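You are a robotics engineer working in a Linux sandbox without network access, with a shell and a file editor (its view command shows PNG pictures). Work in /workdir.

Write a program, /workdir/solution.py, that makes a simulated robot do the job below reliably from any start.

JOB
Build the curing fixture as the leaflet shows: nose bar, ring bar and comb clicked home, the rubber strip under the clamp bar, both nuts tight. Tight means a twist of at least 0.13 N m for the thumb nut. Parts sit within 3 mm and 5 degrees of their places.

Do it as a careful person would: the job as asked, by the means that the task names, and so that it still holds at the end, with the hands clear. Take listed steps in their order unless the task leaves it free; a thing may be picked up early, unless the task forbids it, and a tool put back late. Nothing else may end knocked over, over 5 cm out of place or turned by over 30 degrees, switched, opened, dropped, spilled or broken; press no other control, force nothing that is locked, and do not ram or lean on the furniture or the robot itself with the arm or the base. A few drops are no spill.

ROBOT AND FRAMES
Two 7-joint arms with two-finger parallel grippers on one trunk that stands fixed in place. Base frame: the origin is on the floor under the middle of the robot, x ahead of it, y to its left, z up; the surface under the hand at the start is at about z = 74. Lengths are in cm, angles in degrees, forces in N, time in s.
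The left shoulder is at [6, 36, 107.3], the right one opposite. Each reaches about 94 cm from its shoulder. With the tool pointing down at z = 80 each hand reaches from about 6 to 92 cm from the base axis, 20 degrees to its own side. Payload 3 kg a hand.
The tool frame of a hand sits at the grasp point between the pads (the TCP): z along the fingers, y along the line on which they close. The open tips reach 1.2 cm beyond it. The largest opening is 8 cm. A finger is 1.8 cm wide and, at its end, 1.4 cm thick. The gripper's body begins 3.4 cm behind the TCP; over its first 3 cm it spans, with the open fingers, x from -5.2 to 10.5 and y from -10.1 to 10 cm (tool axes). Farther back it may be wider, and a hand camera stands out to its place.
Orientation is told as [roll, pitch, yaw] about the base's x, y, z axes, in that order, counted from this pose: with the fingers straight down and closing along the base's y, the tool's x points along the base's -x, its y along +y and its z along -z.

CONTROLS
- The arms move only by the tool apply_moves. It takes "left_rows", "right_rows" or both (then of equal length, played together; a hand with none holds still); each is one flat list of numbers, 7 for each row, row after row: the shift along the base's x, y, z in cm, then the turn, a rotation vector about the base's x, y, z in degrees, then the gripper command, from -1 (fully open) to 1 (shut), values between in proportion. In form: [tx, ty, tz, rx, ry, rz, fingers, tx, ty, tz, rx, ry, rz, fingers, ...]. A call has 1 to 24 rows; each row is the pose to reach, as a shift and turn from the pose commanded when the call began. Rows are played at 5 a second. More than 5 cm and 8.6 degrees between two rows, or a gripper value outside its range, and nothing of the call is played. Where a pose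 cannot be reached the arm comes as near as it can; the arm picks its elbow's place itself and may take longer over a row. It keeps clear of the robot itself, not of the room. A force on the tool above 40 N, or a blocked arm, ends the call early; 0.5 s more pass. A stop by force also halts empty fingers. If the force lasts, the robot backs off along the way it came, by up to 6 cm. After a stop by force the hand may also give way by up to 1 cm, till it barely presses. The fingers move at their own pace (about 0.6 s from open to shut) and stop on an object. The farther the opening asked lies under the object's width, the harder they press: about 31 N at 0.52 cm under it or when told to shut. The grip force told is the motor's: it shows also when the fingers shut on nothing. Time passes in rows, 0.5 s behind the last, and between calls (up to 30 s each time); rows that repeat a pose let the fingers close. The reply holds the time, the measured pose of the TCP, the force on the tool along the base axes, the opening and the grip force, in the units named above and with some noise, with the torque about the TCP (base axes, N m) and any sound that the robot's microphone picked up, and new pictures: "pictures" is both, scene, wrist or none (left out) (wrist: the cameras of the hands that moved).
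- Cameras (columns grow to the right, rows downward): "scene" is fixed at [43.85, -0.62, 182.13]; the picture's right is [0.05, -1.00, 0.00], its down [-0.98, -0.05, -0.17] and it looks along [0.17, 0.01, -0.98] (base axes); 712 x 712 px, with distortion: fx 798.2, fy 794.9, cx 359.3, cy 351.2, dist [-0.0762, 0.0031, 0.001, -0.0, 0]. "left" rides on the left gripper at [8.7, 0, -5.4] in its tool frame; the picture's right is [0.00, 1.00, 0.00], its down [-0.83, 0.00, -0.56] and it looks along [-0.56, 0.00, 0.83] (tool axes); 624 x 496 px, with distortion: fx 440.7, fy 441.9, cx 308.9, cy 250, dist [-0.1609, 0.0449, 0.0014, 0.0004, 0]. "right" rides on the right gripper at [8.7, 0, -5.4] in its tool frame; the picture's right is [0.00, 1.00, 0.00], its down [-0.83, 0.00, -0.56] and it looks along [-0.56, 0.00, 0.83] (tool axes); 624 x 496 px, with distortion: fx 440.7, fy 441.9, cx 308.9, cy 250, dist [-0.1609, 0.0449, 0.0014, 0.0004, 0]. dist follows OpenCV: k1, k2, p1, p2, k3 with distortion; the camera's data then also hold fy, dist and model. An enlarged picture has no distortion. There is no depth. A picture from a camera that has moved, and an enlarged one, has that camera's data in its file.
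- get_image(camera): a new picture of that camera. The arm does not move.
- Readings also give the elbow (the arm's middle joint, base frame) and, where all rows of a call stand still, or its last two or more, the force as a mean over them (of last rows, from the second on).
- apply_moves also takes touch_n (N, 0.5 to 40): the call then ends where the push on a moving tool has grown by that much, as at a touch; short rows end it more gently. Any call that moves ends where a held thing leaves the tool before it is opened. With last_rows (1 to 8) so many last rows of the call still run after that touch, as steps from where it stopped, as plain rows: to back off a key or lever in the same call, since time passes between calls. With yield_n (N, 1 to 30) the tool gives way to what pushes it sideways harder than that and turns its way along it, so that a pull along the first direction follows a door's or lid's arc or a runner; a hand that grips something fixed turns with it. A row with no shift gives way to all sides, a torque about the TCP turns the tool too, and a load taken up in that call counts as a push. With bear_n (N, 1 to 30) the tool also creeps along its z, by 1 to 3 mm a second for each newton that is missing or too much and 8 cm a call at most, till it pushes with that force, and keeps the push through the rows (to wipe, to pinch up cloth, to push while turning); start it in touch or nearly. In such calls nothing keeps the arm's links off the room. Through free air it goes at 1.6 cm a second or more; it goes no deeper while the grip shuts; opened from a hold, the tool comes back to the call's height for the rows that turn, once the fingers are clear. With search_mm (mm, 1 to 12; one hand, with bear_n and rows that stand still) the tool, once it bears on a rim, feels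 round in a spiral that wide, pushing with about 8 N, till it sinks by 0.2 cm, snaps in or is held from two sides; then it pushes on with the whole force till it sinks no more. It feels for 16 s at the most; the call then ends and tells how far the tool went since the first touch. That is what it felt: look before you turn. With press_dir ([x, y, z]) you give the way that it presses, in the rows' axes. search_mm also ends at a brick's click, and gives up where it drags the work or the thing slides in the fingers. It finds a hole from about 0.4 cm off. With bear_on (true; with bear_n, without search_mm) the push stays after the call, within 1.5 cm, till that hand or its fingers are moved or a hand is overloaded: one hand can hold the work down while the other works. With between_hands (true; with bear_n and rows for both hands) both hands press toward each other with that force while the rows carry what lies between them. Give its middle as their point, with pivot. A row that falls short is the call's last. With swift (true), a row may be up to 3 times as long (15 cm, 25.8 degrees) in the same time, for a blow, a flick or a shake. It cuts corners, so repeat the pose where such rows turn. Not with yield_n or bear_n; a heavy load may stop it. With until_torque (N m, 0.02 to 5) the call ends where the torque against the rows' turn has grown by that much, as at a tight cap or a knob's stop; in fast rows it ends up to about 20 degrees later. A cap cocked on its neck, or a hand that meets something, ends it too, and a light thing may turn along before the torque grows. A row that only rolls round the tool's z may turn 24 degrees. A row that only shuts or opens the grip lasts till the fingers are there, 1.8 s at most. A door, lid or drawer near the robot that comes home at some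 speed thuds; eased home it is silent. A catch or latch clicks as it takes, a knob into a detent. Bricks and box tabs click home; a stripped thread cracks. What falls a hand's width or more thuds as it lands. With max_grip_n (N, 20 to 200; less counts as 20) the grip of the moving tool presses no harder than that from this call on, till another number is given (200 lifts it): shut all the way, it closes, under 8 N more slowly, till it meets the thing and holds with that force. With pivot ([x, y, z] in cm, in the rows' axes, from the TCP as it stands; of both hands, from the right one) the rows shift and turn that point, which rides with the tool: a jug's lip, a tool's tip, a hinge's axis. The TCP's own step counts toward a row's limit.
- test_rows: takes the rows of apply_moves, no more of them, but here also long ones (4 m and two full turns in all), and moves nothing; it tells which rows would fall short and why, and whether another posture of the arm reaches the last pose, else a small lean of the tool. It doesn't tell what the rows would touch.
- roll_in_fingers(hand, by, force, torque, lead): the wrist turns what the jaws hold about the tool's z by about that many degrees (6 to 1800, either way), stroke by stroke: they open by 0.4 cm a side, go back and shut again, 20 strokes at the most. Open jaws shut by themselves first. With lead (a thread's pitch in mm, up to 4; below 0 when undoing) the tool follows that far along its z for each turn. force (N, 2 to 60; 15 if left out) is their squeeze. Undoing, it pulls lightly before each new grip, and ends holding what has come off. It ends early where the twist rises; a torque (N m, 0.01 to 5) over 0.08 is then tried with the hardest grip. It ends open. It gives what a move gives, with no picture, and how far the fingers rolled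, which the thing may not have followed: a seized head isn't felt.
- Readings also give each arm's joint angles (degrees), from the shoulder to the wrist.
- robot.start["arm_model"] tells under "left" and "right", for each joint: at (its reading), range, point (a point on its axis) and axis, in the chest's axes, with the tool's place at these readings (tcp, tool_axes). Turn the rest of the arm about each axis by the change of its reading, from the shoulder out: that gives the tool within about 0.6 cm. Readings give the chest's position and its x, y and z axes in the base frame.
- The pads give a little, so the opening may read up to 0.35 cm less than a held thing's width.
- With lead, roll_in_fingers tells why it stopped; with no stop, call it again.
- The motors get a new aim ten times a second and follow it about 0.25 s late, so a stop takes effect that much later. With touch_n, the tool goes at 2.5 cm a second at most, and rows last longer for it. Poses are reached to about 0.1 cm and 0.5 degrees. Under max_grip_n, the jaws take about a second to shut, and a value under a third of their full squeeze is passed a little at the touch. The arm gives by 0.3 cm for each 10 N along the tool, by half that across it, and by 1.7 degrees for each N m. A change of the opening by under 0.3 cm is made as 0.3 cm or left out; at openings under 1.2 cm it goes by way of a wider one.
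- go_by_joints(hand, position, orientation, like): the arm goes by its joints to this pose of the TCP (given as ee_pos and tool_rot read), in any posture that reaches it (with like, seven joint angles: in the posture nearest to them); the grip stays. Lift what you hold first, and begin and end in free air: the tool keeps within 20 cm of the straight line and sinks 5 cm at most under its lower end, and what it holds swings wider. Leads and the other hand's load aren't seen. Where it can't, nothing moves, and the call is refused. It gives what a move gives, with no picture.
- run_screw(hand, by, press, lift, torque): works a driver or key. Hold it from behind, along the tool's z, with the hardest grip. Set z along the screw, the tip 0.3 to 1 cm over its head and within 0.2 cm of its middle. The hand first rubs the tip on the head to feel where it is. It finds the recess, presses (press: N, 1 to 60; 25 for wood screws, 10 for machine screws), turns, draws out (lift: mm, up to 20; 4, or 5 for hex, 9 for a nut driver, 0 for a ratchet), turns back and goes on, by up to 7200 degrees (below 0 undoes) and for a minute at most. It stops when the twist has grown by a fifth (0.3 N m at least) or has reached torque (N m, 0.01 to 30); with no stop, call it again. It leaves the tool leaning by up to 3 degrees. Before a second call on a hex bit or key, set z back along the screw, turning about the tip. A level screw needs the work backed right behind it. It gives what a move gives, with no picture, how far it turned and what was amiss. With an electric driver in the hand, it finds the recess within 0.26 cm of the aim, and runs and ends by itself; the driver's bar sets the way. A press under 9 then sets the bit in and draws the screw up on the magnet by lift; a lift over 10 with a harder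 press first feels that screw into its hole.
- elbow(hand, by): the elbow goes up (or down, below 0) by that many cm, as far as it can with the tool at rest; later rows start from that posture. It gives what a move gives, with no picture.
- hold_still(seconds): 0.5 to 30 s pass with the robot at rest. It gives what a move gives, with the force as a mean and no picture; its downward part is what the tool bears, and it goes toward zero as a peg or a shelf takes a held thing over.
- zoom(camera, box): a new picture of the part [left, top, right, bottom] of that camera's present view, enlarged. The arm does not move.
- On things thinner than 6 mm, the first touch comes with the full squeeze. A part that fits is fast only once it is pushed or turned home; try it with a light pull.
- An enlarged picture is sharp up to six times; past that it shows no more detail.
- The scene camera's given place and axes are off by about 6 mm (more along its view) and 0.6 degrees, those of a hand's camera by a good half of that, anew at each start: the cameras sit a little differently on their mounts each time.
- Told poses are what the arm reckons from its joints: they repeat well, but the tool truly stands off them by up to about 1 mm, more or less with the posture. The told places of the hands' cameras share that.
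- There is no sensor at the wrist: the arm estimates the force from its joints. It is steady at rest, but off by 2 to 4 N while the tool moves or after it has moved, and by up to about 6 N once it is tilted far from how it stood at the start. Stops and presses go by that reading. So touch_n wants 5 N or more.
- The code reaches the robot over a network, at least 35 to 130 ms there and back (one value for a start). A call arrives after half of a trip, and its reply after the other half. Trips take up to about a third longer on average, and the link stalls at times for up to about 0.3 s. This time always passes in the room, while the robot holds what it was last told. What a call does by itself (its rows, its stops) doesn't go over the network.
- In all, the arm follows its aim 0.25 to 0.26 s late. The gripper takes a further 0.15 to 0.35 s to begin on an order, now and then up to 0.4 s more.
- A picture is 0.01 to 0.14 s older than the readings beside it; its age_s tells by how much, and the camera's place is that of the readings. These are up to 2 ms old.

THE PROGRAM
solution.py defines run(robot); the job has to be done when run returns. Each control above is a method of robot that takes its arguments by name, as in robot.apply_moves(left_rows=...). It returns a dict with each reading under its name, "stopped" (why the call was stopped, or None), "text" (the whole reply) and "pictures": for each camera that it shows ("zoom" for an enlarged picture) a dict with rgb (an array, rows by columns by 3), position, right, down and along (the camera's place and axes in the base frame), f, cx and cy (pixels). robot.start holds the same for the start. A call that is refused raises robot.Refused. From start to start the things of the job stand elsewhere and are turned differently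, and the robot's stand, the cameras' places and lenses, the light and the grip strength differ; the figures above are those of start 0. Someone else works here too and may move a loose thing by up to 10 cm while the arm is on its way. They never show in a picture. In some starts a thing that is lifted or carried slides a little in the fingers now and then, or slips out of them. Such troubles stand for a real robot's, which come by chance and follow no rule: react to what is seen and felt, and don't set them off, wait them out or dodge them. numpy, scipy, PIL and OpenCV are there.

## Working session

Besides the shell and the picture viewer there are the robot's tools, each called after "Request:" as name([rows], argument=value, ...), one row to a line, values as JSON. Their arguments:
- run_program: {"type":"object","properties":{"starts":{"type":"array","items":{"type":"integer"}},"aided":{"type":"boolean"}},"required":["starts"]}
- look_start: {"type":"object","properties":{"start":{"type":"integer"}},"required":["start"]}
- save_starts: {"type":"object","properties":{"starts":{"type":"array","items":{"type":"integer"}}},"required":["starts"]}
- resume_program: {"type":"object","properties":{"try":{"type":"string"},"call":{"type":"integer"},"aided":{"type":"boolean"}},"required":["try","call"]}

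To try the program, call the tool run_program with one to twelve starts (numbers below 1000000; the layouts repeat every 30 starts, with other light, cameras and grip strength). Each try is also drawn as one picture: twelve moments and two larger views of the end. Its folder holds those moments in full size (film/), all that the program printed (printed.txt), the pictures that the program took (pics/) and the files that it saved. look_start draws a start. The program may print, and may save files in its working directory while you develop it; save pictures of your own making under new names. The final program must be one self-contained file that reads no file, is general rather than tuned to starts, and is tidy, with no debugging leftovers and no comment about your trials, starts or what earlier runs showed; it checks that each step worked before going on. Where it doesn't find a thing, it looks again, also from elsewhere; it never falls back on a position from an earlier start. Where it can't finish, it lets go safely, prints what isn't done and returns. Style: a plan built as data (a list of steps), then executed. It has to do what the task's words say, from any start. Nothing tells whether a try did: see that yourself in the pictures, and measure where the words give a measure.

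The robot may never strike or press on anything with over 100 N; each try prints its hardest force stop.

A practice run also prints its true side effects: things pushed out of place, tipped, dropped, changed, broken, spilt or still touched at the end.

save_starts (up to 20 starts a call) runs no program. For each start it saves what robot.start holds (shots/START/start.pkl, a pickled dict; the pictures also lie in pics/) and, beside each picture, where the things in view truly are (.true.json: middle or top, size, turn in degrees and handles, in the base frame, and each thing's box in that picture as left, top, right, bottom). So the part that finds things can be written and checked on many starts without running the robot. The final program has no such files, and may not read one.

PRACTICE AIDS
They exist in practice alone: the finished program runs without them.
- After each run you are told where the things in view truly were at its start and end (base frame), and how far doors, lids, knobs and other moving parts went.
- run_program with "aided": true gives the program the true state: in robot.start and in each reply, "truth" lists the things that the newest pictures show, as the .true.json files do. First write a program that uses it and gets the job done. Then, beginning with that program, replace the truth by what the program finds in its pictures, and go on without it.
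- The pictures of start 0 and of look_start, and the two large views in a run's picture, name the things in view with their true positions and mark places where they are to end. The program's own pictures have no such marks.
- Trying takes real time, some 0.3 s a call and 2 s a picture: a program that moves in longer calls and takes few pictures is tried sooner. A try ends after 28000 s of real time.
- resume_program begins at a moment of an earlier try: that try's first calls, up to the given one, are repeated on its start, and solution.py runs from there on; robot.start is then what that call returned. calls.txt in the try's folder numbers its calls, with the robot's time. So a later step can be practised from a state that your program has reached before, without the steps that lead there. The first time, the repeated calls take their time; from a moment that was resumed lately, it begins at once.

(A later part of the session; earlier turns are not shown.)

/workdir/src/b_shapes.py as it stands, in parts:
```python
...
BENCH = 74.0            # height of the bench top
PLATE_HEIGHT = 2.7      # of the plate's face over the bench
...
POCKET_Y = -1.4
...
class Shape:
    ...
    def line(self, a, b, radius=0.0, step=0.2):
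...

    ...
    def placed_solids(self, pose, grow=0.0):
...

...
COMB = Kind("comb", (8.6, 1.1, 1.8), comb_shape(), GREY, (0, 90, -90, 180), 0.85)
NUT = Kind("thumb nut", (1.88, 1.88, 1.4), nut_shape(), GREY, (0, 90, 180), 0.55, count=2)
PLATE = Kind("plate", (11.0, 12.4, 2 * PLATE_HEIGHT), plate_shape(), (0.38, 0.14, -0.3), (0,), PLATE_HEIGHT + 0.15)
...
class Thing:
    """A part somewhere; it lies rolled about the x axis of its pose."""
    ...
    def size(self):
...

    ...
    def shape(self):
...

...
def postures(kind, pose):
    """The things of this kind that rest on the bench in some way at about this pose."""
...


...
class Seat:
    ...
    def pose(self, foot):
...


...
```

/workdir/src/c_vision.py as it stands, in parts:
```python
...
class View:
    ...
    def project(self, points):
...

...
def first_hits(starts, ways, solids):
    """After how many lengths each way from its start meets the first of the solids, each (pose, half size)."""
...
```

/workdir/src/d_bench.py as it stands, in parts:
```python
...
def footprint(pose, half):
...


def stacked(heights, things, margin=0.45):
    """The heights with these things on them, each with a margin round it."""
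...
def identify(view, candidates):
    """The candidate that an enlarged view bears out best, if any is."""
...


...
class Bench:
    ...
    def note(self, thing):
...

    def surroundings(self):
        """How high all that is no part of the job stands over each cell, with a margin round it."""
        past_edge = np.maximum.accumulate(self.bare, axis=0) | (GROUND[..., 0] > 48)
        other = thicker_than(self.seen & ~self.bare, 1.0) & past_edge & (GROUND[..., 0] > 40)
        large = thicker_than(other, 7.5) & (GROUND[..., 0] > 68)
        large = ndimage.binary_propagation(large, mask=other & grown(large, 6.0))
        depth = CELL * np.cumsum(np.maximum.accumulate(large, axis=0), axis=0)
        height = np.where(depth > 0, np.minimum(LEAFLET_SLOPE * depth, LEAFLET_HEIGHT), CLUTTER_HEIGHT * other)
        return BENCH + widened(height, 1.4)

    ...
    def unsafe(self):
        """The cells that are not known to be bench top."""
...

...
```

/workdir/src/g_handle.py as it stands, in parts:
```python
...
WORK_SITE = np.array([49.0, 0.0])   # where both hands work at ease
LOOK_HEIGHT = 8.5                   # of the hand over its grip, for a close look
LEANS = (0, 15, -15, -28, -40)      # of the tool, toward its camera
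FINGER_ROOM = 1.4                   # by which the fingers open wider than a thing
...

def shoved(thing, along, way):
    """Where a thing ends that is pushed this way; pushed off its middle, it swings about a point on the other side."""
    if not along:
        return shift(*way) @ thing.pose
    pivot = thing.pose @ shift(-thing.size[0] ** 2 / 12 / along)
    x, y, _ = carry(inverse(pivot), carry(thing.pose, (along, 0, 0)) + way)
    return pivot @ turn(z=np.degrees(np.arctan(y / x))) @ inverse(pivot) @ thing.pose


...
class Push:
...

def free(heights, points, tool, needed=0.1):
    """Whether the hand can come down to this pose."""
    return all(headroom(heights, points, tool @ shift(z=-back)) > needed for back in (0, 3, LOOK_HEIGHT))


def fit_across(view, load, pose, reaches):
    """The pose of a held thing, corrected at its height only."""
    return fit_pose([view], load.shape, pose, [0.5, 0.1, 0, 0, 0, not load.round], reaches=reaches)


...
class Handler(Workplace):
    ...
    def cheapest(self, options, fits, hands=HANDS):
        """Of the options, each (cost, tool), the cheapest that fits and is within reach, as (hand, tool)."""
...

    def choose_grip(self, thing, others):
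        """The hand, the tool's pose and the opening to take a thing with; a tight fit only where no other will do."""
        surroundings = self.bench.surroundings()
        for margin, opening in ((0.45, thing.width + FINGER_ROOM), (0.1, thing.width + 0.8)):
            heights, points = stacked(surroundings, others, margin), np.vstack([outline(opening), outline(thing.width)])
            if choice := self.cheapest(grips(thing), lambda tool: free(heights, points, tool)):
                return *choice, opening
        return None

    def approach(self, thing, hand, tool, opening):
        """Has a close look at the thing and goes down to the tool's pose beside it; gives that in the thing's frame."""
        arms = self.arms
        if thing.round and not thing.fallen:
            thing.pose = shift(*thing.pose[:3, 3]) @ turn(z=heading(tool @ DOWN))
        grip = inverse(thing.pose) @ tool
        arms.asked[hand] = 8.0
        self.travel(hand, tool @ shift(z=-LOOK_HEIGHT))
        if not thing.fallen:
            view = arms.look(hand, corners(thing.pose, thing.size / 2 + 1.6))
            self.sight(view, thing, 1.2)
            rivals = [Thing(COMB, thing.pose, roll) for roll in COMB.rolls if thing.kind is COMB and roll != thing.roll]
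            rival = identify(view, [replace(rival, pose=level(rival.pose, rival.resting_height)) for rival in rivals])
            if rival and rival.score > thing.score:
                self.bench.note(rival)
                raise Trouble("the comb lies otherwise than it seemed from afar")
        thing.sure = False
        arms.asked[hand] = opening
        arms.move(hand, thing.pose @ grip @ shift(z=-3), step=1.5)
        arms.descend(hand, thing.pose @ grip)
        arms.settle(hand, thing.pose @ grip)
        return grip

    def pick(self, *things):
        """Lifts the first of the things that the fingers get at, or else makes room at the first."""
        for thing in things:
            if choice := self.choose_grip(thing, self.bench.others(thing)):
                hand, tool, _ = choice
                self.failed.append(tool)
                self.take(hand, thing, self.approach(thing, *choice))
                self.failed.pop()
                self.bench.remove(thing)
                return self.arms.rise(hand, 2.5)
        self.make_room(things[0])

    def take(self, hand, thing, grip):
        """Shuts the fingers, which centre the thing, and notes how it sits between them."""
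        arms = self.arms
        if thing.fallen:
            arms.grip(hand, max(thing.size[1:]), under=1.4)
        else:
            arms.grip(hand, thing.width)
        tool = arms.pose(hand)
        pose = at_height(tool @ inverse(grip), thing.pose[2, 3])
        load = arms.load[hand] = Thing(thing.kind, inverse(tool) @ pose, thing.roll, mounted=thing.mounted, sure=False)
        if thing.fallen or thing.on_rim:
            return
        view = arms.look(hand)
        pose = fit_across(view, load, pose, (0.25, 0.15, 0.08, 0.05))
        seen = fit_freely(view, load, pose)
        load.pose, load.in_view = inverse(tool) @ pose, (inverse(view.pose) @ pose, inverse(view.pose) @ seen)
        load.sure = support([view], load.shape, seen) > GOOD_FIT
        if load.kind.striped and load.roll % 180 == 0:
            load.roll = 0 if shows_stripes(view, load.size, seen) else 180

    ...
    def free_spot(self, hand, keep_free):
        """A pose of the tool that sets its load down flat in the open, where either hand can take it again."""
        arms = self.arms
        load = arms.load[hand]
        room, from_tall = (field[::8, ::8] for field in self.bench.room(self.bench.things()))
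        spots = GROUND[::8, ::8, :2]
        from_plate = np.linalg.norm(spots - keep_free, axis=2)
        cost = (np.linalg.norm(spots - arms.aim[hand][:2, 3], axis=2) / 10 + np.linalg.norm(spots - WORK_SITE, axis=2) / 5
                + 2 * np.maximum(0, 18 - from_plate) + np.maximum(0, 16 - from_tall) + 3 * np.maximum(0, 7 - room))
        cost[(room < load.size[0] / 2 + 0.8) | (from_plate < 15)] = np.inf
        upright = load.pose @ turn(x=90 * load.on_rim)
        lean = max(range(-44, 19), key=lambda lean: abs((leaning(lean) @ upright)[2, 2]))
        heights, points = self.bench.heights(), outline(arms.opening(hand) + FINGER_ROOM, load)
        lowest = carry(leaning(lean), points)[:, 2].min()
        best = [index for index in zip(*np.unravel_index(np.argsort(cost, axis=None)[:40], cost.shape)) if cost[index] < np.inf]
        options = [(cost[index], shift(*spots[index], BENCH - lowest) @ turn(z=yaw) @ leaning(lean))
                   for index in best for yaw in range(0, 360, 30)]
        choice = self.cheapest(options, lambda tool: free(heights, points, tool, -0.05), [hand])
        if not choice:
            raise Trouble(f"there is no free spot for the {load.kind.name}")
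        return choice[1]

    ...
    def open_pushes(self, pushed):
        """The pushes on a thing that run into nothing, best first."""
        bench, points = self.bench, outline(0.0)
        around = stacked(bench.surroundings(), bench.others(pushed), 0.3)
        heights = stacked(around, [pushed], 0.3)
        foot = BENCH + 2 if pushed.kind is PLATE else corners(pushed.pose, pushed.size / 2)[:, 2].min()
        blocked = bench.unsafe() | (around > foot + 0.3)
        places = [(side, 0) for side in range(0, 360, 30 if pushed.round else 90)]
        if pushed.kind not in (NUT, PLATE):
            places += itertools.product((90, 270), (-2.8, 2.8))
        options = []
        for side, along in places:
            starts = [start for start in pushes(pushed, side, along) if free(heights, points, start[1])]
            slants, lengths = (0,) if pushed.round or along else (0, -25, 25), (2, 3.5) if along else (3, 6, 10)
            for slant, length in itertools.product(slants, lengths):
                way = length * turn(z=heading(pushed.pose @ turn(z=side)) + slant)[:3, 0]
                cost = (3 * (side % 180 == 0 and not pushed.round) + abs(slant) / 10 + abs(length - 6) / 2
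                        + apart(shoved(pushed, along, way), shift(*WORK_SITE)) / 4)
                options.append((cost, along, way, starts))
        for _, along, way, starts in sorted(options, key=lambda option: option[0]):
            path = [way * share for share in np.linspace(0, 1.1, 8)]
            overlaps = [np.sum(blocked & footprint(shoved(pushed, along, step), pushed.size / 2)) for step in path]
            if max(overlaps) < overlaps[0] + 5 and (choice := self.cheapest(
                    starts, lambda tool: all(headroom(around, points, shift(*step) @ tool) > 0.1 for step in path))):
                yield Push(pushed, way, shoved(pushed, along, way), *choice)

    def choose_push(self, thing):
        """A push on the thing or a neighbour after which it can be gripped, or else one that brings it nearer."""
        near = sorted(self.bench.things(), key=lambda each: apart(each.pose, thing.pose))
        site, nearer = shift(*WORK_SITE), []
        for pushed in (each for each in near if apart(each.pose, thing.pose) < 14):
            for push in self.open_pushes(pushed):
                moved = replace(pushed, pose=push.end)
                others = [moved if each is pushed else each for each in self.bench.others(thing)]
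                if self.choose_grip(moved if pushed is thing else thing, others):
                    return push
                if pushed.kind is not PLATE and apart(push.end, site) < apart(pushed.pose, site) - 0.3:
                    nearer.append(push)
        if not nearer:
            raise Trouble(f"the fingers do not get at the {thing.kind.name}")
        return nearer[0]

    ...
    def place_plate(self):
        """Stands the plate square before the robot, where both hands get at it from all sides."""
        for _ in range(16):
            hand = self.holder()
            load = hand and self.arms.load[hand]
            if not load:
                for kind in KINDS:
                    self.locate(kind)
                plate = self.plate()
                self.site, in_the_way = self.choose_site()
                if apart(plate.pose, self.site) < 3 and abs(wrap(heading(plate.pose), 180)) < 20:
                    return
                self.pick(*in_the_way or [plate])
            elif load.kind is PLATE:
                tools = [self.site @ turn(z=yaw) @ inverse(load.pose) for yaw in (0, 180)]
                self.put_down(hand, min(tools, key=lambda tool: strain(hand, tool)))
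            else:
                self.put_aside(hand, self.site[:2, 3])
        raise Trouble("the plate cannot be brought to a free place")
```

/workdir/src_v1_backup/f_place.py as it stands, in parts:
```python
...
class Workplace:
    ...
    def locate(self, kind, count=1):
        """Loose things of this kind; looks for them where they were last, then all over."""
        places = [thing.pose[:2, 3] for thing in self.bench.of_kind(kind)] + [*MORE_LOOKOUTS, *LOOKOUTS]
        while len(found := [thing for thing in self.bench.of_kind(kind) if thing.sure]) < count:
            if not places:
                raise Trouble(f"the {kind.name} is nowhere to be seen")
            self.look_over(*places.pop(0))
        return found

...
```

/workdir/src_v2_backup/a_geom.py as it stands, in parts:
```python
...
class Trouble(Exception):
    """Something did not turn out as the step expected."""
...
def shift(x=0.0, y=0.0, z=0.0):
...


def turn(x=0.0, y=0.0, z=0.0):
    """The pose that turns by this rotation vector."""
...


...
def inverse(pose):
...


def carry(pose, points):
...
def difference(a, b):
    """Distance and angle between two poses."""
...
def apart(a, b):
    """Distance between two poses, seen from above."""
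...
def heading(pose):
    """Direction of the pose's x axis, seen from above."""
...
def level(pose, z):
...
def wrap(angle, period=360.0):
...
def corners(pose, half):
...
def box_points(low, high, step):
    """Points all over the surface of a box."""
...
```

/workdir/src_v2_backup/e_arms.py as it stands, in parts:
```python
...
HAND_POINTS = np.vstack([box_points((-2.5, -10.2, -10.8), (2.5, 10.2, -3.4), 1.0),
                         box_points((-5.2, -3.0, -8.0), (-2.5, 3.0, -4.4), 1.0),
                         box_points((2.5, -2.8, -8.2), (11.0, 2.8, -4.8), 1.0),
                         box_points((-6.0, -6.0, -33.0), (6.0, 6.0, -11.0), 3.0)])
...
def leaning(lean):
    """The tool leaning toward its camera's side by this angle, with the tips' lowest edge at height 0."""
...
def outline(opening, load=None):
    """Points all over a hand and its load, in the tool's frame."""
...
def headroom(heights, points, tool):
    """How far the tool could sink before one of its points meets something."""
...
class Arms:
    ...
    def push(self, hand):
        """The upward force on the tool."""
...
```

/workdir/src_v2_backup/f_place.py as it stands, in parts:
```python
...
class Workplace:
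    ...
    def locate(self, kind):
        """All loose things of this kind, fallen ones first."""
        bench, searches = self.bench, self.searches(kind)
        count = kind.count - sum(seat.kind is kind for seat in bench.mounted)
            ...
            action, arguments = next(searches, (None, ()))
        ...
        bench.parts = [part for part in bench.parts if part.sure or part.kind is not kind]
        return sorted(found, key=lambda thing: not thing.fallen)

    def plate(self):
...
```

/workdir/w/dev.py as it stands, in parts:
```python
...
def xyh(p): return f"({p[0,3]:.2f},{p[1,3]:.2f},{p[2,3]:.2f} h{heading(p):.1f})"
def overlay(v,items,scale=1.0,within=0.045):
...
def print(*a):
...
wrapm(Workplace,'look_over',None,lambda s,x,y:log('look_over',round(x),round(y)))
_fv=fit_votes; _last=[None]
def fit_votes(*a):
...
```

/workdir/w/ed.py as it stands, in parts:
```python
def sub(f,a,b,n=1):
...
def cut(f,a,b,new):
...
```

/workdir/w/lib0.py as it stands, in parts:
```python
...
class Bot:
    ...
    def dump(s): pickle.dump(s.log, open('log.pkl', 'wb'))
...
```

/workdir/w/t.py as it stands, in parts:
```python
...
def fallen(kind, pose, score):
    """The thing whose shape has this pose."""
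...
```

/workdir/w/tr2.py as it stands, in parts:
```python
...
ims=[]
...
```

Request:
run_program(starts=[196,199,201,202,203,206,208,209])

```text
start 196: the program ran to its end; ended at 1136 s after 576 calls; force stops 0; side effects: none; picture: runs/041_start196/film.png
truly, at the start (base frame, cm): fixture plate middle [62.3, -7.5, 76.6], turned 153.0 degrees; rubber strip middle [54.4, 20.9, 74.4], turned 58.0 degrees; clamp bar middle [65.5, 19.9, 74.4], turned -111.0 degrees; slotted nose bar middle [40.3, -18.4, 74.4], turned 30.0 degrees; brass ring bar middle [64.0, 7.2, 74.4], turned -9.0 degrees; cord comb middle [52.1, -25.8, 74.5], turned -30.0 degrees; thumb nut middle [68.0, -31.4, 74.7], turned 163.0 degrees; thumb nut middle [56.6, -19.8, 74.7], turned -83.0 degrees; blue connector middle [59.0, 38.0, 77.2], turned -90.0 degrees; beige connector middle [59.0, 41.2, 77.2], turned -90.0 degrees; blue connector middle [59.0, 44.4, 77.2], turned -90.0 degrees; teal connector middle [59.0, 47.6, 77.2], turned -90.0 degrees; leaflet middle [85.2, 2.6, 87.3], turned -92.0 degrees; connector rack middle [59.0, 46.0, 74.8], turned -90.0 degrees
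truly, at the end (base frame, cm): fixture plate middle [47.0, -0.2, 76.6], turned -8.0 degrees; rubber strip middle [46.4, -4.8, 77.1], turned 172.0 degrees; clamp bar middle [46.4, -4.8, 77.9], turned 172.0 degrees; slotted nose bar middle [47.7, 4.6, 77.2], turned 172.0 degrees; brass ring bar middle [47.2, 1.4, 77.2], turned -8.0 degrees; cord comb middle [46.8, -1.5, 77.7], turned -8.0 degrees; thumb nut middle [50.5, -5.4, 79.0], turned 24.0 degrees; thumb nut middle [42.2, -4.2, 79.0], turned -80.0 degrees; blue connector middle [59.0, 38.0, 77.2], turned -90.0 degrees; beige connector middle [59.0, 41.2, 77.2], turned -90.0 degrees; blue connector middle [59.0, 44.4, 77.2], turned -90.0 degrees; teal connector middle [59.0, 47.6, 77.2], turned -90.0 degrees; connector rack middle [59.0, 46.0, 74.8], turned -90.0 degrees
find the plate and the parts
stand the plate where both hands reach it
check the left camera against the plate
check the right camera against the plate
lay the nose bar on its pins
click the nose bar home
lay the ring bar on its pins
click the ring bar home
stand the comb in its pocket
click the comb home
lay the rubber strip over the studs
lay the clamp bar on the strip
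set the first nut on its stud
run the first nut down
set the second nut on its stud
run the second nut down
tighten the first nut
tighten the second nut
try the first nut again
make sure that all catches still hold
take the hands clear
The fixture is built.

start 199: the program ran to its end; ended at 1127 s after 570 calls; force stops 0; side effects: none; picture: runs/041_start199/film.png
truly, at the start (base frame, cm): fixture plate middle [78.0, -4.4, 76.6], turned -75.0 degrees; rubber strip middle [56.8, 0.1, 74.4], turned 114.0 degrees; clamp bar middle [79.5, 14.4, 74.4], turned -139.0 degrees; slotted nose bar middle [80.0, -23.6, 74.4], turned -147.0 degrees; brass ring bar middle [65.3, 8.9, 74.4], turned 77.0 degrees; cord comb middle [57.8, -14.1, 74.5], turned -66.0 degrees; thumb nut middle [63.5, -21.7, 74.7], turned -80.0 degrees; thumb nut middle [65.6, -7.0, 74.7], turned -33.0 degrees; blue connector middle [74.0, 38.0, 77.2], turned -90.0 degrees; beige connector middle [74.0, 41.2, 77.2], turned -90.0 degrees; blue connector middle [74.0, 44.4, 77.2], turned -90.0 degrees
truly, at the end (base frame, cm): fixture plate middle [50.1, 3.0, 76.6], turned 174.0 degrees; rubber strip middle [50.7, 7.7, 77.1], turned -6.0 degrees; clamp bar middle [50.7, 7.7, 77.9], turned -6.0 degrees; slotted nose bar middle [49.6, -1.8, 77.2], turned 174.0 degrees; brass ring bar middle [49.9, 1.4, 77.2], turned 174.0 degrees; cord comb middle [50.3, 4.4, 77.7], turned 174.0 degrees; thumb nut middle [46.5, 8.1, 79.0], turned -142.0 degrees; thumb nut middle [54.8, 7.2, 79.0], turned 163.0 degrees; blue connector middle [74.0, 38.0, 77.2], turned -90.0 degrees; beige connector middle [74.0, 41.2, 77.2], turned -90.0 degrees; connector rack middle [74.0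, 46.0, 74.8], turned -90.0 degrees
find the plate and the parts
stand the plate where both hands reach it
check the left camera against the plate
check the right camera against the plate
lay the nose bar on its pins
click the nose bar home
lay the ring bar on its pins
click the ring bar home
stand the comb in its pocket
  the right hand shut to 0.0 cm on a part of 1.8 cm
click the comb home
lay the rubber strip over the studs
lay the clamp bar on the strip
set the first nut on its stud
run the first nut down
set the second nut on its stud
run the second nut down
tighten the first nut
tighten the second nut
try the first nut again
make sure that all catches still hold
take the hands clear
The fixture is built.

start 201: the program ran to its end; ended at 1091 s after 556 calls; force stops 0; side effects: none; picture: runs/041_start201/film.png
truly, at the start (base frame, cm): fixture plate middle [63.1, -3.9, 76.6], turned 108.0 degrees; rubber strip middle [63.7, 11.8, 74.4], turned 2.0 degrees; clamp bar middle [76.5, 12.4, 74.4], turned -80.0 degrees; slotted nose bar middle [64.6, -28.0, 74.4], turned -149.0 degrees; brass ring bar middle [68.4, 20.3, 74.4], turned -135.0 degrees; cord comb middle [77.5, -15.8, 74.5], turned 133.0 degrees; thumb nut middle [74.7, -5.9, 74.7], turned 7.0 degrees; thumb nut middle [67.2, -15.2, 74.7], turned -77.0 degrees; blue connector middle [74.0, 38.0, 77.2], turned -90.0 degrees; beige connector middle [74.0, 41.2, 77.2], turned -90.0 degrees; blue connector middle [74.0, 44.4, 77.2], turned -90.0 degrees; teal connector middle [74.0, 47.6, 77.2], turned -90.0 degrees; connector rack middle [74.0, 46.0, 74.8], turned -90.0 degrees; beige connector middle [74.0, 50.8, 77.2], turned -90.0 degrees; teal connector middle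 [74.0, 54.0, 77.2], turned -90.0 degrees
truly, at the end (base frame, cm): fixture plate middle [49.4, -1.4, 76.6], turned -12.0 degrees; rubber strip middle [48.5, -6.0, 77.1], turned -11.0 degrees; clamp bar middle [48.5, -6.0, 77.9], turned -11.0 degrees; slotted nose bar middle [50.4, 3.3, 77.2], turned 168.0 degrees; brass ring bar middle [49.8, 0.2, 77.2], turned -12.0 degrees; cord comb middle [49.2, -2.7, 77.7], turned -12.0 degrees; thumb nut middle [52.6, -6.8, 79.0], turned 122.0 degrees; thumb nut middle [44.4, -5.1, 79.0], turned -82.0 degrees; blue connector middle [74.0, 38.0, 77.2], turned -90.0 degrees; connector rack middle [74.0, 46.0, 74.8], turned -90.0 degrees
find the plate and the parts
stand the plate where both hands reach it
check the left camera against the plate
check the right camera against the plate
lay the nose bar on its pins
click the nose bar home
lay the ring bar on its pins
click the ring bar home
stand the comb in its pocket
click the comb home
lay the rubber strip over the studs
lay the clamp bar on the strip
set the first nut on its stud
run the first nut down
set the second nut on its stud
run the second nut down
tighten the first nut
tighten the second nut
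try the first nut again
make sure that all catches still hold
take the hands clear
The fixture is built.

start 202: the program ran to its end; ended at 1113 s after 578 calls; force stops 0; side effects: none; picture: runs/041_start202/film.png
truly, at the start (base frame, cm): fixture plate middle [47.4, -18.8, 76.6], turned -102.0 degrees; rubber strip middle [59.2, -16.2, 74.4], turned -107.0 degrees; clamp bar middle [35.9, -1.4, 74.4], turned 56.0 degrees; slotted nose bar middle [57.9, 9.0, 74.4], turned -98.0 degrees; brass ring bar middle [54.7, 20.9, 74.4], turned 54.0 degrees; cord comb middle [50.0, 2.0, 74.5], turned -69.0 degrees; thumb nut middle [44.7, -6.2, 74.7], turned 49.0 degrees; thumb nut middle [60.2, -2.2, 74.7], turned 151.0 degrees; blue connector middle [59.0, 33.0, 77.2], turned -90.0 degrees; beige connector middle [59.0, 36.2, 77.2], turned -90.0 degrees; blue connector middle [59.0, 39.4, 77.2], turned -90.0 degrees; teal connector middle [59.0, 42.6, 77.2], turned -90.0 degrees; connector rack middle [59.0, 41.0, 74.8], turned -90.0 degrees; beige connector middle [59.0, 45.8, 77.2], turned -90.0 degrees; holder knob middle [68.5, 45.0, 75.4], turned -90.0 degrees; teal connector middle [59.0, 49.0, 77.2], turned -90.0 degrees
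truly, at the end (base frame, cm): fixture plate middle [48.2, 4.2, 76.6], turned 179.0 degrees; rubber strip middle [48.2, 8.9, 77.1], turned 0.0 degrees; clamp bar middle [48.2, 8.9, 77.9], turned 180.0 degrees; slotted nose bar middle [48.2, -0.6, 77.2], turned -1.0 degrees; brass ring bar middle [48.2, 2.6, 77.2], turned -1.0 degrees; cord comb middle [48.2, 5.6, 77.7], turned -1.0 degrees; thumb nut middle [52.5, 8.8, 79.0], turned -22.0 degrees; thumb nut middle [44.1, 8.9, 79.0], turned 43.0 degrees; beige connector middle [59.0, 36.2, 77.2], turned -90.0 degrees; blue connector middle [59.0, 39.4, 77.2], turned -90.0 degrees; blue connector middle [59.0, 33.0, 77.2], turned -90.0 degrees; teal connector middle [59.0, 42.6, 77.2], turned -90.0 degrees; beige connector middle [59.0, 45.8, 77.2], turned -90.0 degrees; connector rack middle [59.0, 41.0, 74.8], turned -90.0 degrees; teal connector middle [59.0, 49.0, 77.2], turned -90.0 degrees; holder knob middle [68.5, 45.0, 75.4], turned -90.0 degrees
find the plate and the parts
stand the plate where both hands reach it
check the left camera against the plate
check the right camera against the plate
lay the nose bar on its pins
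click the nose bar home
lay the ring bar on its pins
click the ring bar home
stand the comb in its pocket
click the comb home
lay the rubber strip over the studs
lay the clamp bar on the strip
set the first nut on its stud
run the first nut down
set the second nut on its stud
  the right hand shut to 0.0 cm on a part of 1.9 cm
run the second nut down
tighten the first nut
tighten the second nut
try the first nut again
make sure that all catches still hold
take the hands clear
The fixture is built.

start 203: the program ran to its end; ended at 1032 s after 512 calls; force stops 0; side effects: none; picture: runs/041_start203/film.png
truly, at the start (base frame, cm): fixture plate middle [47.2, -0.8, 76.6], turned -95.0 degrees; rubber strip middle [53.5, 16.2, 74.4], turned 167.0 degrees; clamp bar middle [65.6, 26.9, 74.4], turned 91.0 degrees; slotted nose bar middle [60.3, -15.5, 74.4], turned 5.0 degrees; brass ring bar middle [43.0, 13.7, 74.4], turned -56.0 degrees; cord comb middle [59.4, 6.5, 74.5], turned -39.0 degrees; thumb nut middle [67.7, -7.9, 74.7], turned 95.0 degrees; thumb nut middle [59.9, -5.0, 74.7], turned 59.0 degrees; blue connector middle [59.0, 43.0, 77.2], turned -90.0 degrees; beige connector middle [59.0, 46.2, 77.2], turned -90.0 degrees; blue connector middle [59.0, 49.4, 77.2], turned -90.0 degrees; teal connector middle [59.0, 52.6, 77.2], turned -90.0 degrees; connector rack middle [59.0, 51.0, 74.8], turned -90.0 degrees; beige connector middle [59.0, 55.8, 77.2], turned -90.0 degrees; teal connector middle [59.0, 59.0, 77.2], turned -90.0 degrees; holder knob middle [68.5, 55.0, 75.4], turned -90.0 degrees
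truly, at the end (base frame, cm): fixture plate middle [47.0, -3.6, 76.6], turned 178.0 degrees; rubber strip middle [47.2, 1.1, 77.1], turned 178.0 degrees; clamp bar middle [47.2, 1.1, 77.9], turned 178.0 degrees; slotted nose bar middle [46.9, -8.4, 77.2], turned -2.0 degrees; brass ring bar middle [47.0, -5.2, 77.2], turned 178.0 degrees; cord comb middle [47.1, -2.2, 77.7], turned -2.0 degrees; thumb nut middle [43.0, 1.3, 79.0], turned 42.0 degrees; thumb nut middle [51.4, 1.0, 79.0], turned -73.0 degrees; connector rack middle [59.0, 51.0, 74.8], turned -90.0 degrees
find the plate and the parts
stand the plate where both hands reach it
check the left camera against the plate
check the right camera against the plate
lay the nose bar on its pins
click the nose bar home
lay the ring bar on its pins
click the ring bar home
stand the comb in its pocket
click the comb home
lay the rubber strip over the studs
lay the clamp bar on the strip
set the first nut on its stud
run the first nut down
set the second nut on its stud
run the second nut down
tighten the first nut
tighten the second nut
try the first nut again
make sure that all catches still hold
take the hands clear
The fixture is built.

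start 206: the program ran to its end; ended at 1238 s after 643 calls; force stops 0; side effects: none; picture: runs/041_start206/film.png
truly, at the start (base frame, cm): fixture plate middle [67.5, 1.0, 76.6], turned -90.0 degrees; rubber strip middle [72.6, 24.9, 74.4], turned 63.0 degrees; clamp bar middle [80.6, 25.3, 74.4], turned 119.0 degrees; slotted nose bar middle [46.3, -0.2, 74.4], turned 119.0 degrees; brass ring bar middle [79.2, 8.1, 74.4], turned -63.0 degrees; cord comb middle [65.8, -18.1, 74.5], turned 52.0 degrees; thumb nut middle [65.8, 14.4, 74.7], turned 172.0 degrees; thumb nut middle [66.4, -10.9, 74.7], turned -119.0 degrees; leaflet middle [95.0, -5.3, 87.3], turned -87.0 degrees; blue connector middle [69.0, 43.0, 77.2], turned -90.0 degrees; beige connector middle [69.0, 46.2, 77.2], turned -90.0 degrees; blue connector middle [69.0, 49.4, 77.2], turned -90.0 degrees; teal connector middle [69.0, 52.6, 77.2], turned -90.0 degrees; connector rack middle [69.0, 51.0, 74.8], turned -90.0 degrees; beige connector middle [69.0, 55.8, 77.2], turned -90.0 degrees; teal connector middle [69.0, 59.0, 77.2], turned -90.0 degrees
truly, at the end (base frame, cm): fixture plate middle [49.3, 0.1, 76.6], turned -8.0 degrees; rubber strip middle [48.7, -4.6, 77.1], turned 172.0 degrees; clamp bar middle [48.6, -4.6, 77.9], turned 172.0 degrees; slotted nose bar middle [50.0, 4.8, 77.2], turned 172.0 degrees; brass ring bar middle [49.5, 1.7, 77.2], turned -8.0 degrees; cord comb middle [49.1, -1.3, 77.7], turned -8.0 degrees; thumb nut middle [44.5, -4.0, 79.0], turned 0.0 degrees; thumb nut middle [52.8, -5.2, 79.0], turned 87.0 degrees
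find the plate and the parts
stand the plate where both hands reach it
check the left camera against the plate
check the right camera against the plate
lay the nose bar on its pins
click the nose bar home
lay the ring bar on its pins
click the ring bar home
stand the comb in its pocket
  the right hand shut to 0.0 cm on a part of 1.8 cm
  the comb slipped out of the right hand
click the comb home
lay the rubber strip over the studs
lay the clamp bar on the strip
set the first nut on its stud
run the first nut down
set the second nut on its stud
run the second nut down
tighten the first nut
tighten the second nut
try the first nut again
make sure that all catches still hold
take the hands clear
The fixture is built.

start 208: the program ran to its end; ended at 1025 s after 526 calls; force stops 0; side effects: none; picture: runs/041_start208/film.png
truly, at the start (base frame, cm): fixture plate middle [56.9, -0.4, 76.6], turned 105.0 degrees; rubber strip middle [44.9, 17.7, 74.4], turned -94.0 degrees; clamp bar middle [71.6, 12.8, 74.4], turned 57.0 degrees; slotted nose bar middle [45.1, -11.9, 74.4], turned 158.0 degrees; brass ring bar middle [72.4, 4.6, 74.4], turned 179.0 degrees; cord comb middle [48.3, -22.8, 74.5], turned 85.0 degrees; thumb nut middle [72.5, -10.3, 74.7], turned 157.0 degrees; thumb nut middle [60.7, -15.3, 74.7], turned -11.0 degrees; blue connector middle [64.0, 38.0, 77.2], turned -90.0 degrees; beige connector middle [64.0, 41.2, 77.2], turned -90.0 degrees; blue connector middle [64.0, 44.4, 77.2], turned -90.0 degrees; teal connector middle [64.0, 47.6, 77.2], turned -90.0 degrees; leaflet middle [89.4, -13.3, 87.3], turned -90.0 degrees; connector rack middle [64.0, 46.0, 74.8], turned -90.0 degrees; beige connector middle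 [64.0, 50.8, 77.2], turned -90.0 degrees; teal connector middle [64.0, 54.0, 77.2], turned -90.0 degrees
truly, at the end (base frame, cm): fixture plate middle [49.1, -0.1, 76.6], turned -180.0 degrees; rubber strip middle [49.1, 4.7, 77.1], turned -180.0 degrees; clamp bar middle [49.1, 4.6, 77.9], turned -180.0 degrees; slotted nose bar middle [49.1, -4.9, 77.2], turned -180.0 degrees; brass ring bar middle [49.1, -1.7, 77.2], turned -180.0 degrees; cord comb middle [49.1, 1.3, 77.7], turned 0.0 degrees; thumb nut middle [44.9, 4.6, 79.0], turned 114.0 degrees; thumb nut middle [53.3, 4.6, 79.0], turned -130.0 degrees; leaflet middle [89.4, -13.3, 87.3], turned -90.0 degrees
find the plate and the parts
stand the plate where both hands reach it
check the left camera against the plate
check the right camera against the plate
lay the nose bar on its pins
click the nose bar home
lay the ring bar on its pins
click the ring bar home
stand the comb in its pocket
click the comb home
lay the rubber strip over the studs
lay the clamp bar on the strip
set the first nut on its stud
run the first nut down
set the second nut on its stud
run the second nut down
tighten the first nut
tighten the second nut
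try the first nut again
make sure that all catches still hold
take the hands clear
The fixture is built.

start 209: the program ran to its end; ended at 1103 s after 577 calls; force stops 0; side effects: none; picture: runs/041_start209/film.png
truly, at the start (base frame, cm): fixture plate middle [61.4, -8.1, 76.6], turned -164.0 degrees; rubber strip middle [52.5, 8.3, 74.4], turned -94.0 degrees; clamp bar middle [41.2, 5.9, 74.4], turned 24.0 degrees; slotted nose bar middle [38.2, -25.3, 74.4], turned 1.0 degrees; brass ring bar middle [42.8, -13.2, 74.4], turned -64.0 degrees; cord comb middle [47.5, -29.6, 74.5], turned 101.0 degrees; thumb nut middle [64.5, -27.8, 74.7], turned -145.0 degrees; thumb nut middle [54.8, -22.3, 74.7], turned -100.0 degrees; blue connector middle [59.0, 33.0, 77.2], turned -90.0 degrees; beige connector middle [59.0, 36.2, 77.2], turned -90.0 degrees; leaflet middle [85.0, -16.0, 87.3], turned -92.0 degrees; blue connector middle [59.0, 39.4, 77.2], turned -90.0 degrees; teal connector middle [59.0, 42.6, 77.2], turned -90.0 degrees; connector rack middle [59.0, 41.0, 74.8], turned -90.0 degrees
truly, at the end (base frame, cm): fixture plate middle [52.6, -7.5, 76.6], turned 178.0 degrees; rubber strip middle [52.7, -2.8, 77.1], turned 178.0 degrees; clamp bar middle [52.7, -2.8, 77.9], turned -2.0 degrees; slotted nose bar middle [52.5, -12.3, 77.2], turned -2.0 degrees; brass ring bar middle [52.6, -9.1, 77.2], turned -2.0 degrees; cord comb middle [52.7, -6.1, 77.7], turned -2.0 degrees; thumb nut middle [48.6, -2.7, 79.0], turned 150.0 degrees; thumb nut middle [57.0, -2.9, 79.0], turned 154.0 degrees; beige connector middle [59.0, 36.2, 77.2], turned -90.0 degrees; blue connector middle [59.0, 33.0, 77.2], turned -90.0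 degrees; connector rack middle [59.0, 41.0, 74.8], turned -90.0 degrees; leaflet middle [85.0, -16.0, 87.3], turned -92.0 degrees
find the plate and the parts
stand the plate where both hands reach it
check the left camera against the plate
check the right camera against the plate
lay the nose bar on its pins
click the nose bar home
lay the ring bar on its pins
click the ring bar home
stand the comb in its pocket
click the comb home
lay the rubber strip over the studs
lay the clamp bar on the strip
set the first nut on its stud
run the first nut down
set the second nut on its stud
run the second nut down
tighten the first nut
tighten the second nut
try the first nut again
make sure that all catches still hold
take the hands clear
The fixture is built.
```

```bash
cd /workdir; cat > /tmp/e1.py <<'EOF'
import sys; sys.path.insert(0,'w')
from ed import *
G='src/g_handle.py'
cut(G,'LEANS = (0, 15','def shoved(','''LEANS = (0, 15, -15, 24, -28, -38, -46)     # of the tool, toward its camera
FINGER_ROOM = 1.4                   # by which the fingers open wider than a thing
PUSH_GAP = 0.55                     # between the fingers and a thing, before a push
PAD_POINTS = box_points((-0.8, 0, -0.7), (0.8, 0, 1.1), 0.2)


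def grip_pose(thing, yaw=0, lean=0):
    """The tool's pose in the frame of the thing that it takes."""
    height = (0.2 if thing.roll or thing.fallen else thing.kind.grip_height) - thing.size[2] / 2
    return shift(0, POCKET_Y * (thing.kind is PLATE), height) @ turn(z=yaw) @ shift(x=lean / 60) @ leaning(lean)


def set_down_lean(thing, pose):
    """The lean of the tool that best levels a thing held at this pose, or stands a nut up; and the tilt that is left."""
    up = (pose @ turn(x=thing.roll * (thing.kind is NUT)))[:3, 2]
    lean = np.clip(np.degrees(np.arctan2(-up[0], -up[2])), min(LEANS), max(LEANS))
    return lean, np.degrees(np.arccos(np.clip(leaning(lean)[2, :3] @ up, -1, 1)))


def bite(thing, tool):
    """The share of a pad that lies against the thing's side."""
    points = carry(inverse(thing.pose) @ tool, PAD_POINTS)
    return np.mean(np.all(np.abs(points[:, ::2]) < thing.size[::2] / 2, axis=1))


def grips(thing):
    """The ways to take a thing, each (cost, pose of the tool).

    A nut that is not upright is taken with a steep lean, so that leaning the other way tips it up by a quarter turn.
    """
    if thing.kind is PLATE:
        yield from ((10 * bool(lean) + abs(lean) / 6, thing.pose @ grip_pose(thing, yaw, lean))
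                    for yaw in (0, 180) for lean in LEANS)
        return
    if thing.kind is NUT:
        yaws, places = range(0, 360, 20) if thing.round and thing.pose[2, 2] > 0.98 else (90, 270), [0]
    else:
        ends = [thing.size[0] / 2 + beyond for beyond in (-0.3, 0.45) if thing.fallen]
        yaws, places = (0, 180), {side * along for along in (0, 1.5, 2.8, 3.6, *ends) for side in (-1, 1)}
    for yaw, along, lean, higher in itertools.product(yaws, places, LEANS, np.arange(0, thing.size[2], 0.25)):
        spot = thing.pose @ shift(along)
        tool = level(spot, spot[2, 3] + higher) @ grip_pose(thing, yaw, lean)
        if bite(thing, tool) > 0.06:
            tilt = set_down_lean(thing, inverse(tool) @ thing.pose)[1] if thing.kind is NUT else 0
            yield 10 * bool(along or lean) + abs(along) + abs(lean + 13) / 6 + 8 * higher + tilt, tool


def pushes(thing, side, along):
    """The ways to set the shut fingers behind a thing, to push it toward this side of its own; each (cost, tool)."""
    middle = thing.pose @ shift(along)
    start = level(middle, max(middle[2, 3] - (0.5 if thing.kind is PLATE else 0.25), BENCH + 0.2)) @ turn(z=side)
    asides, raises = ((0, -0.9, 0.9), np.arange(0, thing.size[2] / 2, 0.3)) if thing.fallen else ([0], [0])
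    fingers, solids = outline(0.0)[len(HAND_POINTS):], thing.shape.placed_solids(thing.pose)
    for yaw, lean, aside, higher in itertools.product(range(0, 360, 45 if thing.fallen else 15), LEANS, asides, raises):
        tool = start @ shift(-20, aside, higher) @ turn(z=yaw) @ leaning(lean)
        gap = first_hits(carry(tool, fingers), start[:3, 0], solids).min()
        if gap < 20:
            cost = abs(wrap(yaw, 90)) / 12 + abs(lean) / 8 + 3 * abs(aside) + 4 * higher
            yield cost, shift(*(gap - PUSH_GAP) * start[:3, 0]) @ tool


''')
cut(G,'def free(heights','def fit_across(','''class Obstacles:
    """What a hand has to keep clear of: the surroundings, and these things with a margin round them."""

    def __init__(self, surroundings, things, margin):
        pieces = [piece for thing in things for piece in thing.pieces()]
        self.surroundings = surroundings
        self.frames = np.reshape([inverse(pose) for _, pose, _ in pieces], (-1, 4, 4))
        self.halves = np.reshape([half + (margin, margin, 0.1) for _, _, half in pieces], (-1, 1, 3))

    def clear(self, points, tool):
        """Whether no point of the hand lies in or under anything."""
        if headroom(self.surroundings, points, tool) < 0.1:
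            return False
        frames, low = self.frames @ tool, points[carry(tool, points)[:, 2] < BENCH + 9]
        local = low @ frames[:, :3, :3].transpose(0, 2, 1) + frames[:, None, :3, 3]
        local[..., :2] = np.abs(local[..., :2])
        return not np.all(local < self.halves, axis=2).any()

    def admit(self, points, tool):
        """Whether the hand can come down to this pose."""
        return all(self.clear(points, tool @ shift(z=-back)) for back in (0, 1, 3, LOOK_HEIGHT))


''')
cut(G,'        surroundings = self.bench.surroundings()\n        for margin','    def approach(','''        surroundings, options = self.bench.surroundings(), list(grips(thing))
        for margin, play in ((0.55, FINGER_ROOM), (0.15, 0.8), (0.05, 0.4))[:2 + thing.fallen]:
            obstacles = Obstacles(surroundings, others, margin)
            points = np.vstack([outline(thing.width + play), outline(thing.width)[len(HAND_POINTS):]])
            if choice := self.cheapest(options, lambda tool: obstacles.admit(points, tool)):
                return *choice, thing.width + play
        return None

''')
cut(G,'            rivals = [Thing(COMB','        thing.sure = False\n        arms.asked[hand] = opening','''            rival = identify(view, [each for each in postures(thing.kind, thing.pose) if thing.kind in (COMB, NUT)
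                                    and (each.roll != thing.roll or difference(each.pose, thing.pose)[1] > 20)])
            if rival and rival.score > thing.score:
                self.bench.note(rival)
                raise Trouble(f"the {thing.kind.name} lies otherwise than it seemed from afar")
''')
sub(G,'''        """Lifts the first of the things that the fingers get at, or else makes room at the first."""
''','''        """Lifts the first of the things that the fingers get at, or else makes room at the first; fallen parts go before."""
        things = self.bench.fallen_parts() or things
''')
sub(G,'if thing.fallen or thing.on_rim:','if thing.fallen or (thing.kind is NUT and thing.roll):')
cut(G,'        upright = load.pose @ turn','        if not choice:\n            raise Trouble(f"there is no free','''        leant = leaning(set_down_lean(load, load.pose)[0])
        opening = arms.opening(hand) + FINGER_ROOM
        points, obstacles = outline(opening, load), Obstacles(self.bench.surroundings(), self.bench.things(), 0.55)
        lowest = min(carry(leant, points)[:, 2].min(), -0.3)
        leant = shift(*-(leant @ load.pose)[:2, 3], BENCH - lowest) @ leant
        best = [index for index in zip(*np.unravel_index(np.argsort(cost, axis=None)[:40], cost.shape)) if cost[index] < np.inf]
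        options = [(cost[index], shift(*spots[index]) @ turn(z=yaw) @ leant) for index in best for yaw in range(0, 360, 30)]
        choice = self.cheapest(options, lambda tool: obstacles.admit(points, shift(z=0.2) @ tool), [hand])
''')
cut(G,'        bench, points = self.bench, outline(0.0)','    def choose_push(','''        bench, points, margin = self.bench, outline(0.0), 0.05 if pushed.fallen else 0.35
        surroundings, others = bench.surroundings(), bench.others(pushed)
        around, at_start = Obstacles(surroundings, others, margin), Obstacles(surroundings, bench.things(), margin)
        foot = BENCH + 2 if pushed.kind is PLATE else corners(pushed.pose, pushed.size / 2)[:, 2].min()
        blocked = bench.unsafe() | (stacked(surroundings, others, margin - 0.05) > foot + 0.3)
        places = [(side, 0) for side in range(0, 360, 30 if pushed.kind is NUT else 90)]
        if pushed.kind not in (NUT, PLATE):
            places += itertools.product((90, 270), (-2.8, 2.8))
        options = []
        for side, along in places:
            starts = [start for start in pushes(pushed, side, along) if at_start.admit(points, start[1])]
            slants = (0,) if pushed.kind is NUT or along else (0, -25, 25)
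            lengths = (2, 3.5) if along else (1, 2, 4, 7, 10) if pushed.fallen else (3, 6, 10)
            for slant, length in itertools.product(slants, lengths):
                way = length * turn(z=heading(pushed.pose) + side + slant)[:3, 0]
                cost = (3 * (side % 180 == 0 and pushed.kind is not NUT) + abs(slant) / 10 + abs(length - 6) / 2
                        + apart(shoved(pushed, along, way), shift(*WORK_SITE)) / 4)
                options.append((cost, along, way, starts))
        for _, along, way, starts in sorted(options, key=lambda option: option[0]):
            path = [way * share for share in np.linspace(0, 1.1, 8)]
            overlaps = [np.sum(blocked & footprint(shoved(pushed, along, step), pushed.size / 2)) for step in path]
            if max(overlaps) < overlaps[0] + 5 and (choice := self.cheapest(
                    starts, lambda tool: all(around.clear(points, shift(*step) @ tool) for step in path))):
                yield Push(pushed, way, shoved(pushed, along, way), *choice)

''')
sub(G,'''        for pushed in (each for each in near if apart(each.pose, thing.pose) < 14):''','''        on_plate = thing.pose[2, 3] > BENCH + PLATE_HEIGHT
        for pushed in [thing] if on_plate else [each for each in near if apart(each.pose, thing.pose) < 14]:''')
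sub(G,'''                if pushed.kind is not PLATE and apart(push.end, site) < apart(pushed.pose, site) - 0.3:''',
'''                if on_plate or (pushed.kind is not PLATE and apart(push.end, site) < apart(pushed.pose, site) - 0.3):''')
sub(G,'''                if apart(plate.pose, self.site) < 3 and abs(wrap(heading(plate.pose), 180)) < 20:
''','''                placed = apart(plate.pose, self.site) < 3 and abs(wrap(heading(plate.pose), 180)) < 20
                if placed and not self.bench.fallen_parts():
''')
sub('src/d_bench.py','''    def surroundings(self):''','''    def fallen_parts(self):
        return [part for part in self.parts if part.fallen and part.sure]

    def surroundings(self):''')
F='src/f_place.py'
sub(F,'"""All loose things of this kind, fallen ones first."""','"""All loose things of this kind."""')
sub(F,'return sorted(found, key=lambda thing: not thing.fallen)','return found')
D='w/dev.py'
cut(D,'_fv=fit_votes;','SEATS=[','''_fv=fit_votes; _last=[None,None]; _ffn=fit_fallen
def fit_votes(*a):
    _last[0]=_fv(*a); return _last[0]
def fit_fallen(*a):
    _last[1]=_ffn(*a); return _last[1]
def _tr(self,r,c,views,kind,x,y):
    (rough,share),(exact,score)=_last; ims=[]; t=fallen(kind,exact,score)
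    for v in views:
        im=overlay(v,[(kind.shape,exact,())]); u=v.project(corners(rough,np.divide(kind.size,2)))
        for i,j in itertools.combinations(range(8),2):
            if i^j in(1,2,4): cv2.line(im,tuple(np.int32(u[i])),tuple(np.int32(u[j])),(255,255,0),1,cv2.LINE_AA)
        m=np.int32(np.clip(u.mean(0),200,v.size-200)); ims.append(cv2.resize(im[max(0,m[1]-200):m[1]+200,max(0,m[0]-200):m[0]+200],(400,400)))
    _n[0]+=1; cv2.imwrite(f't{_n[0]:03d}.jpg',np.hstack(ims)[...,::-1])
    pickle.dump(dict(views=[dict(v.__dict__,_smooth={}) for v in views],kind=kind.name,x=x,y=y,bench=c),open(f't{_n[0]:03d}.pkl','wb'))
    print(' trace',kind.name,f'{share:.2f} {score:.2f}',t.roll,xyh(inverse(self.plate.pose)@t.pose),'tilt',t.pose[2,:2],f't{_n[0]:03d}')
''')
EOF
python3 /tmp/e1.py && w/build.sh w/dev.py; cat w/tr2.py; ls runs/039_start154 runs/040_start154 | head -60; cat w/x_nut.py
```

```text
2133 solution.py
from lib import *
import lib
rec={}; _fv=lib.fit_votes; _ff=lib.fit_fallen
def fv(*a): rec['v']=_fv(*a); return rec['v']
def ff(*a): rec['b']=a[3]; rec['f']=_ff(*a); return rec['f']
lib.fit_votes=fv; lib.fit_fallen=ff
ims=[]
for a in sys.argv[1:]:
    r,n=a.split(':'); f=glob.glob(f'/workdir/runs/{r}/t{int(n):03d}.pkl')[0]; d=pickle.load(open(f,'rb')); b,_=load_bench(d['bench']); K={k.name:k for k in KINDS}[d['kind']]
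    vs=[]
    for x in d['views']: v=View.__new__(View); v.__dict__=x; vs.append(v)
    t0=time.time(); b.trace(vs,K,d['x'],d['y']); p,s=rec['f']; t=fallen(K,p,s)
    print(a,K.name,'vote %.2f'%rec['v'][1],rec['v'][0][:3,3],'edge %.2f'%s,p[:3,3],t.roll,t.pose[2,:2],'%.1fs'%(time.time()-t0),flush=True)
    for v in vs:
        im=overlay(v,[(K.shape,p,rec['b'])]); h=90 if K is NUT else 190; c=np.int32(np.clip(v.project(p[:3,3]),h,v.size-h)); ims.append(cv2.resize(im[c[1]-h:c[1]+h,c[0]-h:c[0]+h],(230,230)))
while len(ims)%6: ims.append(0*ims[0])
cv2.imwrite('/workdir/w/a.png',np.vstack([np.hstack(ims[k:k+6]) for k in range(0,len(ims),6)])[...,::-1])
runs/039_start154:
calls.txt
film
film.png
log.txt
n001.jpg
n001.pkl
n002.jpg
n002.pkl
n003.jpg
n003.pkl
n004.jpg
n004.pkl
n005.jpg
n005.pkl
n006.jpg
n006.pkl
n007.jpg
n007.pkl
n008.jpg
n008.pkl
n009.jpg
n009.pkl
n010.jpg
n010.pkl
n011.jpg
n011.pkl
n012.jpg
n012.pkl
o001_thumb.jpg
pics
printed.txt
solution.py
state0155.pkl
state0158.pkl

runs/040_start154:
calls.txt
film
film.png
log.txt
n001.jpg
n001.pkl
n002.jpg
n002.pkl
n003.jpg
n003.pkl
n004.jpg
n004.pkl
n005.jpg
n005.pkl
n006.jpg
n006.pkl
n007.jpg
n007.pkl
n008.jpg
n008.pkl
n009.jpg
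n009.pkl
n010.jpg
STATE='/workdir/runs/036_start154/state0060.pkl'
def _exp(self):
    arms=self.arms; h='right'; R=np.random.default_rng(1)
    nut=min(self.bench.of_kind(NUT),key=lambda t:t.pose[0,3]); self.pick(nut); h=self.holder(); ATTEMPTS=1
    self.put_down(h,shift(65,16,BENCH+.55)@turn(z=40)@leaning(0)); h='left'; p=np.array([65,16,74.7]); n=[0]
    def look(tag,views=((0,44),(0,20),(-100,20))):
        nonlocal p
        for yaw,d in views:
            arms.asked[h]=8.0
            self.travel(h,viewpoint((*p[:2],BENCH),yaw,10 if d>30 else 0,d) if d>30 else shift(*p[:2],BENCH+9.5)@turn(z=yaw)@DOWN)
            v=arms.look(h,corners(shift(*p),np.array([2.6,2.6,2.4]))); n[0]+=1
            t=min([t for t in arms.call('get_image',camera=h)['truth'] if 'nut' in t['name']],key=lambda t:np.linalg.norm(t['centre']-p)) if d>30 else t
            p=np.array(t['centre']); pickle.dump(dict(view=dict(v.__dict__,_smooth={}),truth=t,tag=tag),open(f'n{n[0]:03d}.pkl','wb')); cv2.imwrite(f'n{n[0]:03d}.jpg',v.rgb[...,::-1])
        print(' ',tag,t['centre'],'tilt',t['tilt'],'yaw',t['yaw'],t['foot_top_z'],n[0]); return t
    def flip(a,b,yaw):
        corner=lambda lean: shift(x=HALF_FINGER*np.cos(np.radians(lean))*np.sign(lean))@leaning(lean)
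        tool=shift(*p[:2],BENCH+.15)@turn(z=yaw)@corner(a)
        arms.asked[h]=3.3; self.travel(h,tool@shift(z=-3)); arms.descend(h,tool); arms.settle(h,tool); arms.set_fingers(h,0); w=arms.opening(h); arms.rise(h,2.5)
        tool=shift(*p[:2],BENCH)@turn(z=yaw)@leaning(b)
        arms.move(h,shift(z=2.5)@tool); arms.look(h,corners(tool@shift(z=.5),np.array([2,2,2])))
        s=arms.move(h,shift(z=-.1)@tool,step=.3,touch_n=8); print('  flip w',w,arms.opening(h),s,(arms.pose(h)-tool)[2,3]); arms.set_fingers(h,3.3); arms.rise(h,4)
    look('start')
    for k in range(0):
        flip(-46,24,-110); look('flip')
    for k in range(16):
        tool=shift(*p[:2],BENCH+.3)@turn(z=R.uniform(-120,-30))@leaning(0)
        arms.asked[h]=4; self.travel(h,shift(z=3)@tool); arms.descend(h,tool); arms.set_fingers(h,0); arms.rise(h,2)
        self.travel(h,shift(62,17,BENCH+R.uniform(3,7))@turn(z=R.uniform(-125,-80))@leaning(R.choice([-45,-35,-25,25]))); arms.set_fingers(h,4); arms.rise(h,3); p=np.array([65,16,74.7]); look('drop',((0,44),(0,20)))
PLAN=[('exp',_exp)]
ATTEMPTS=1
```

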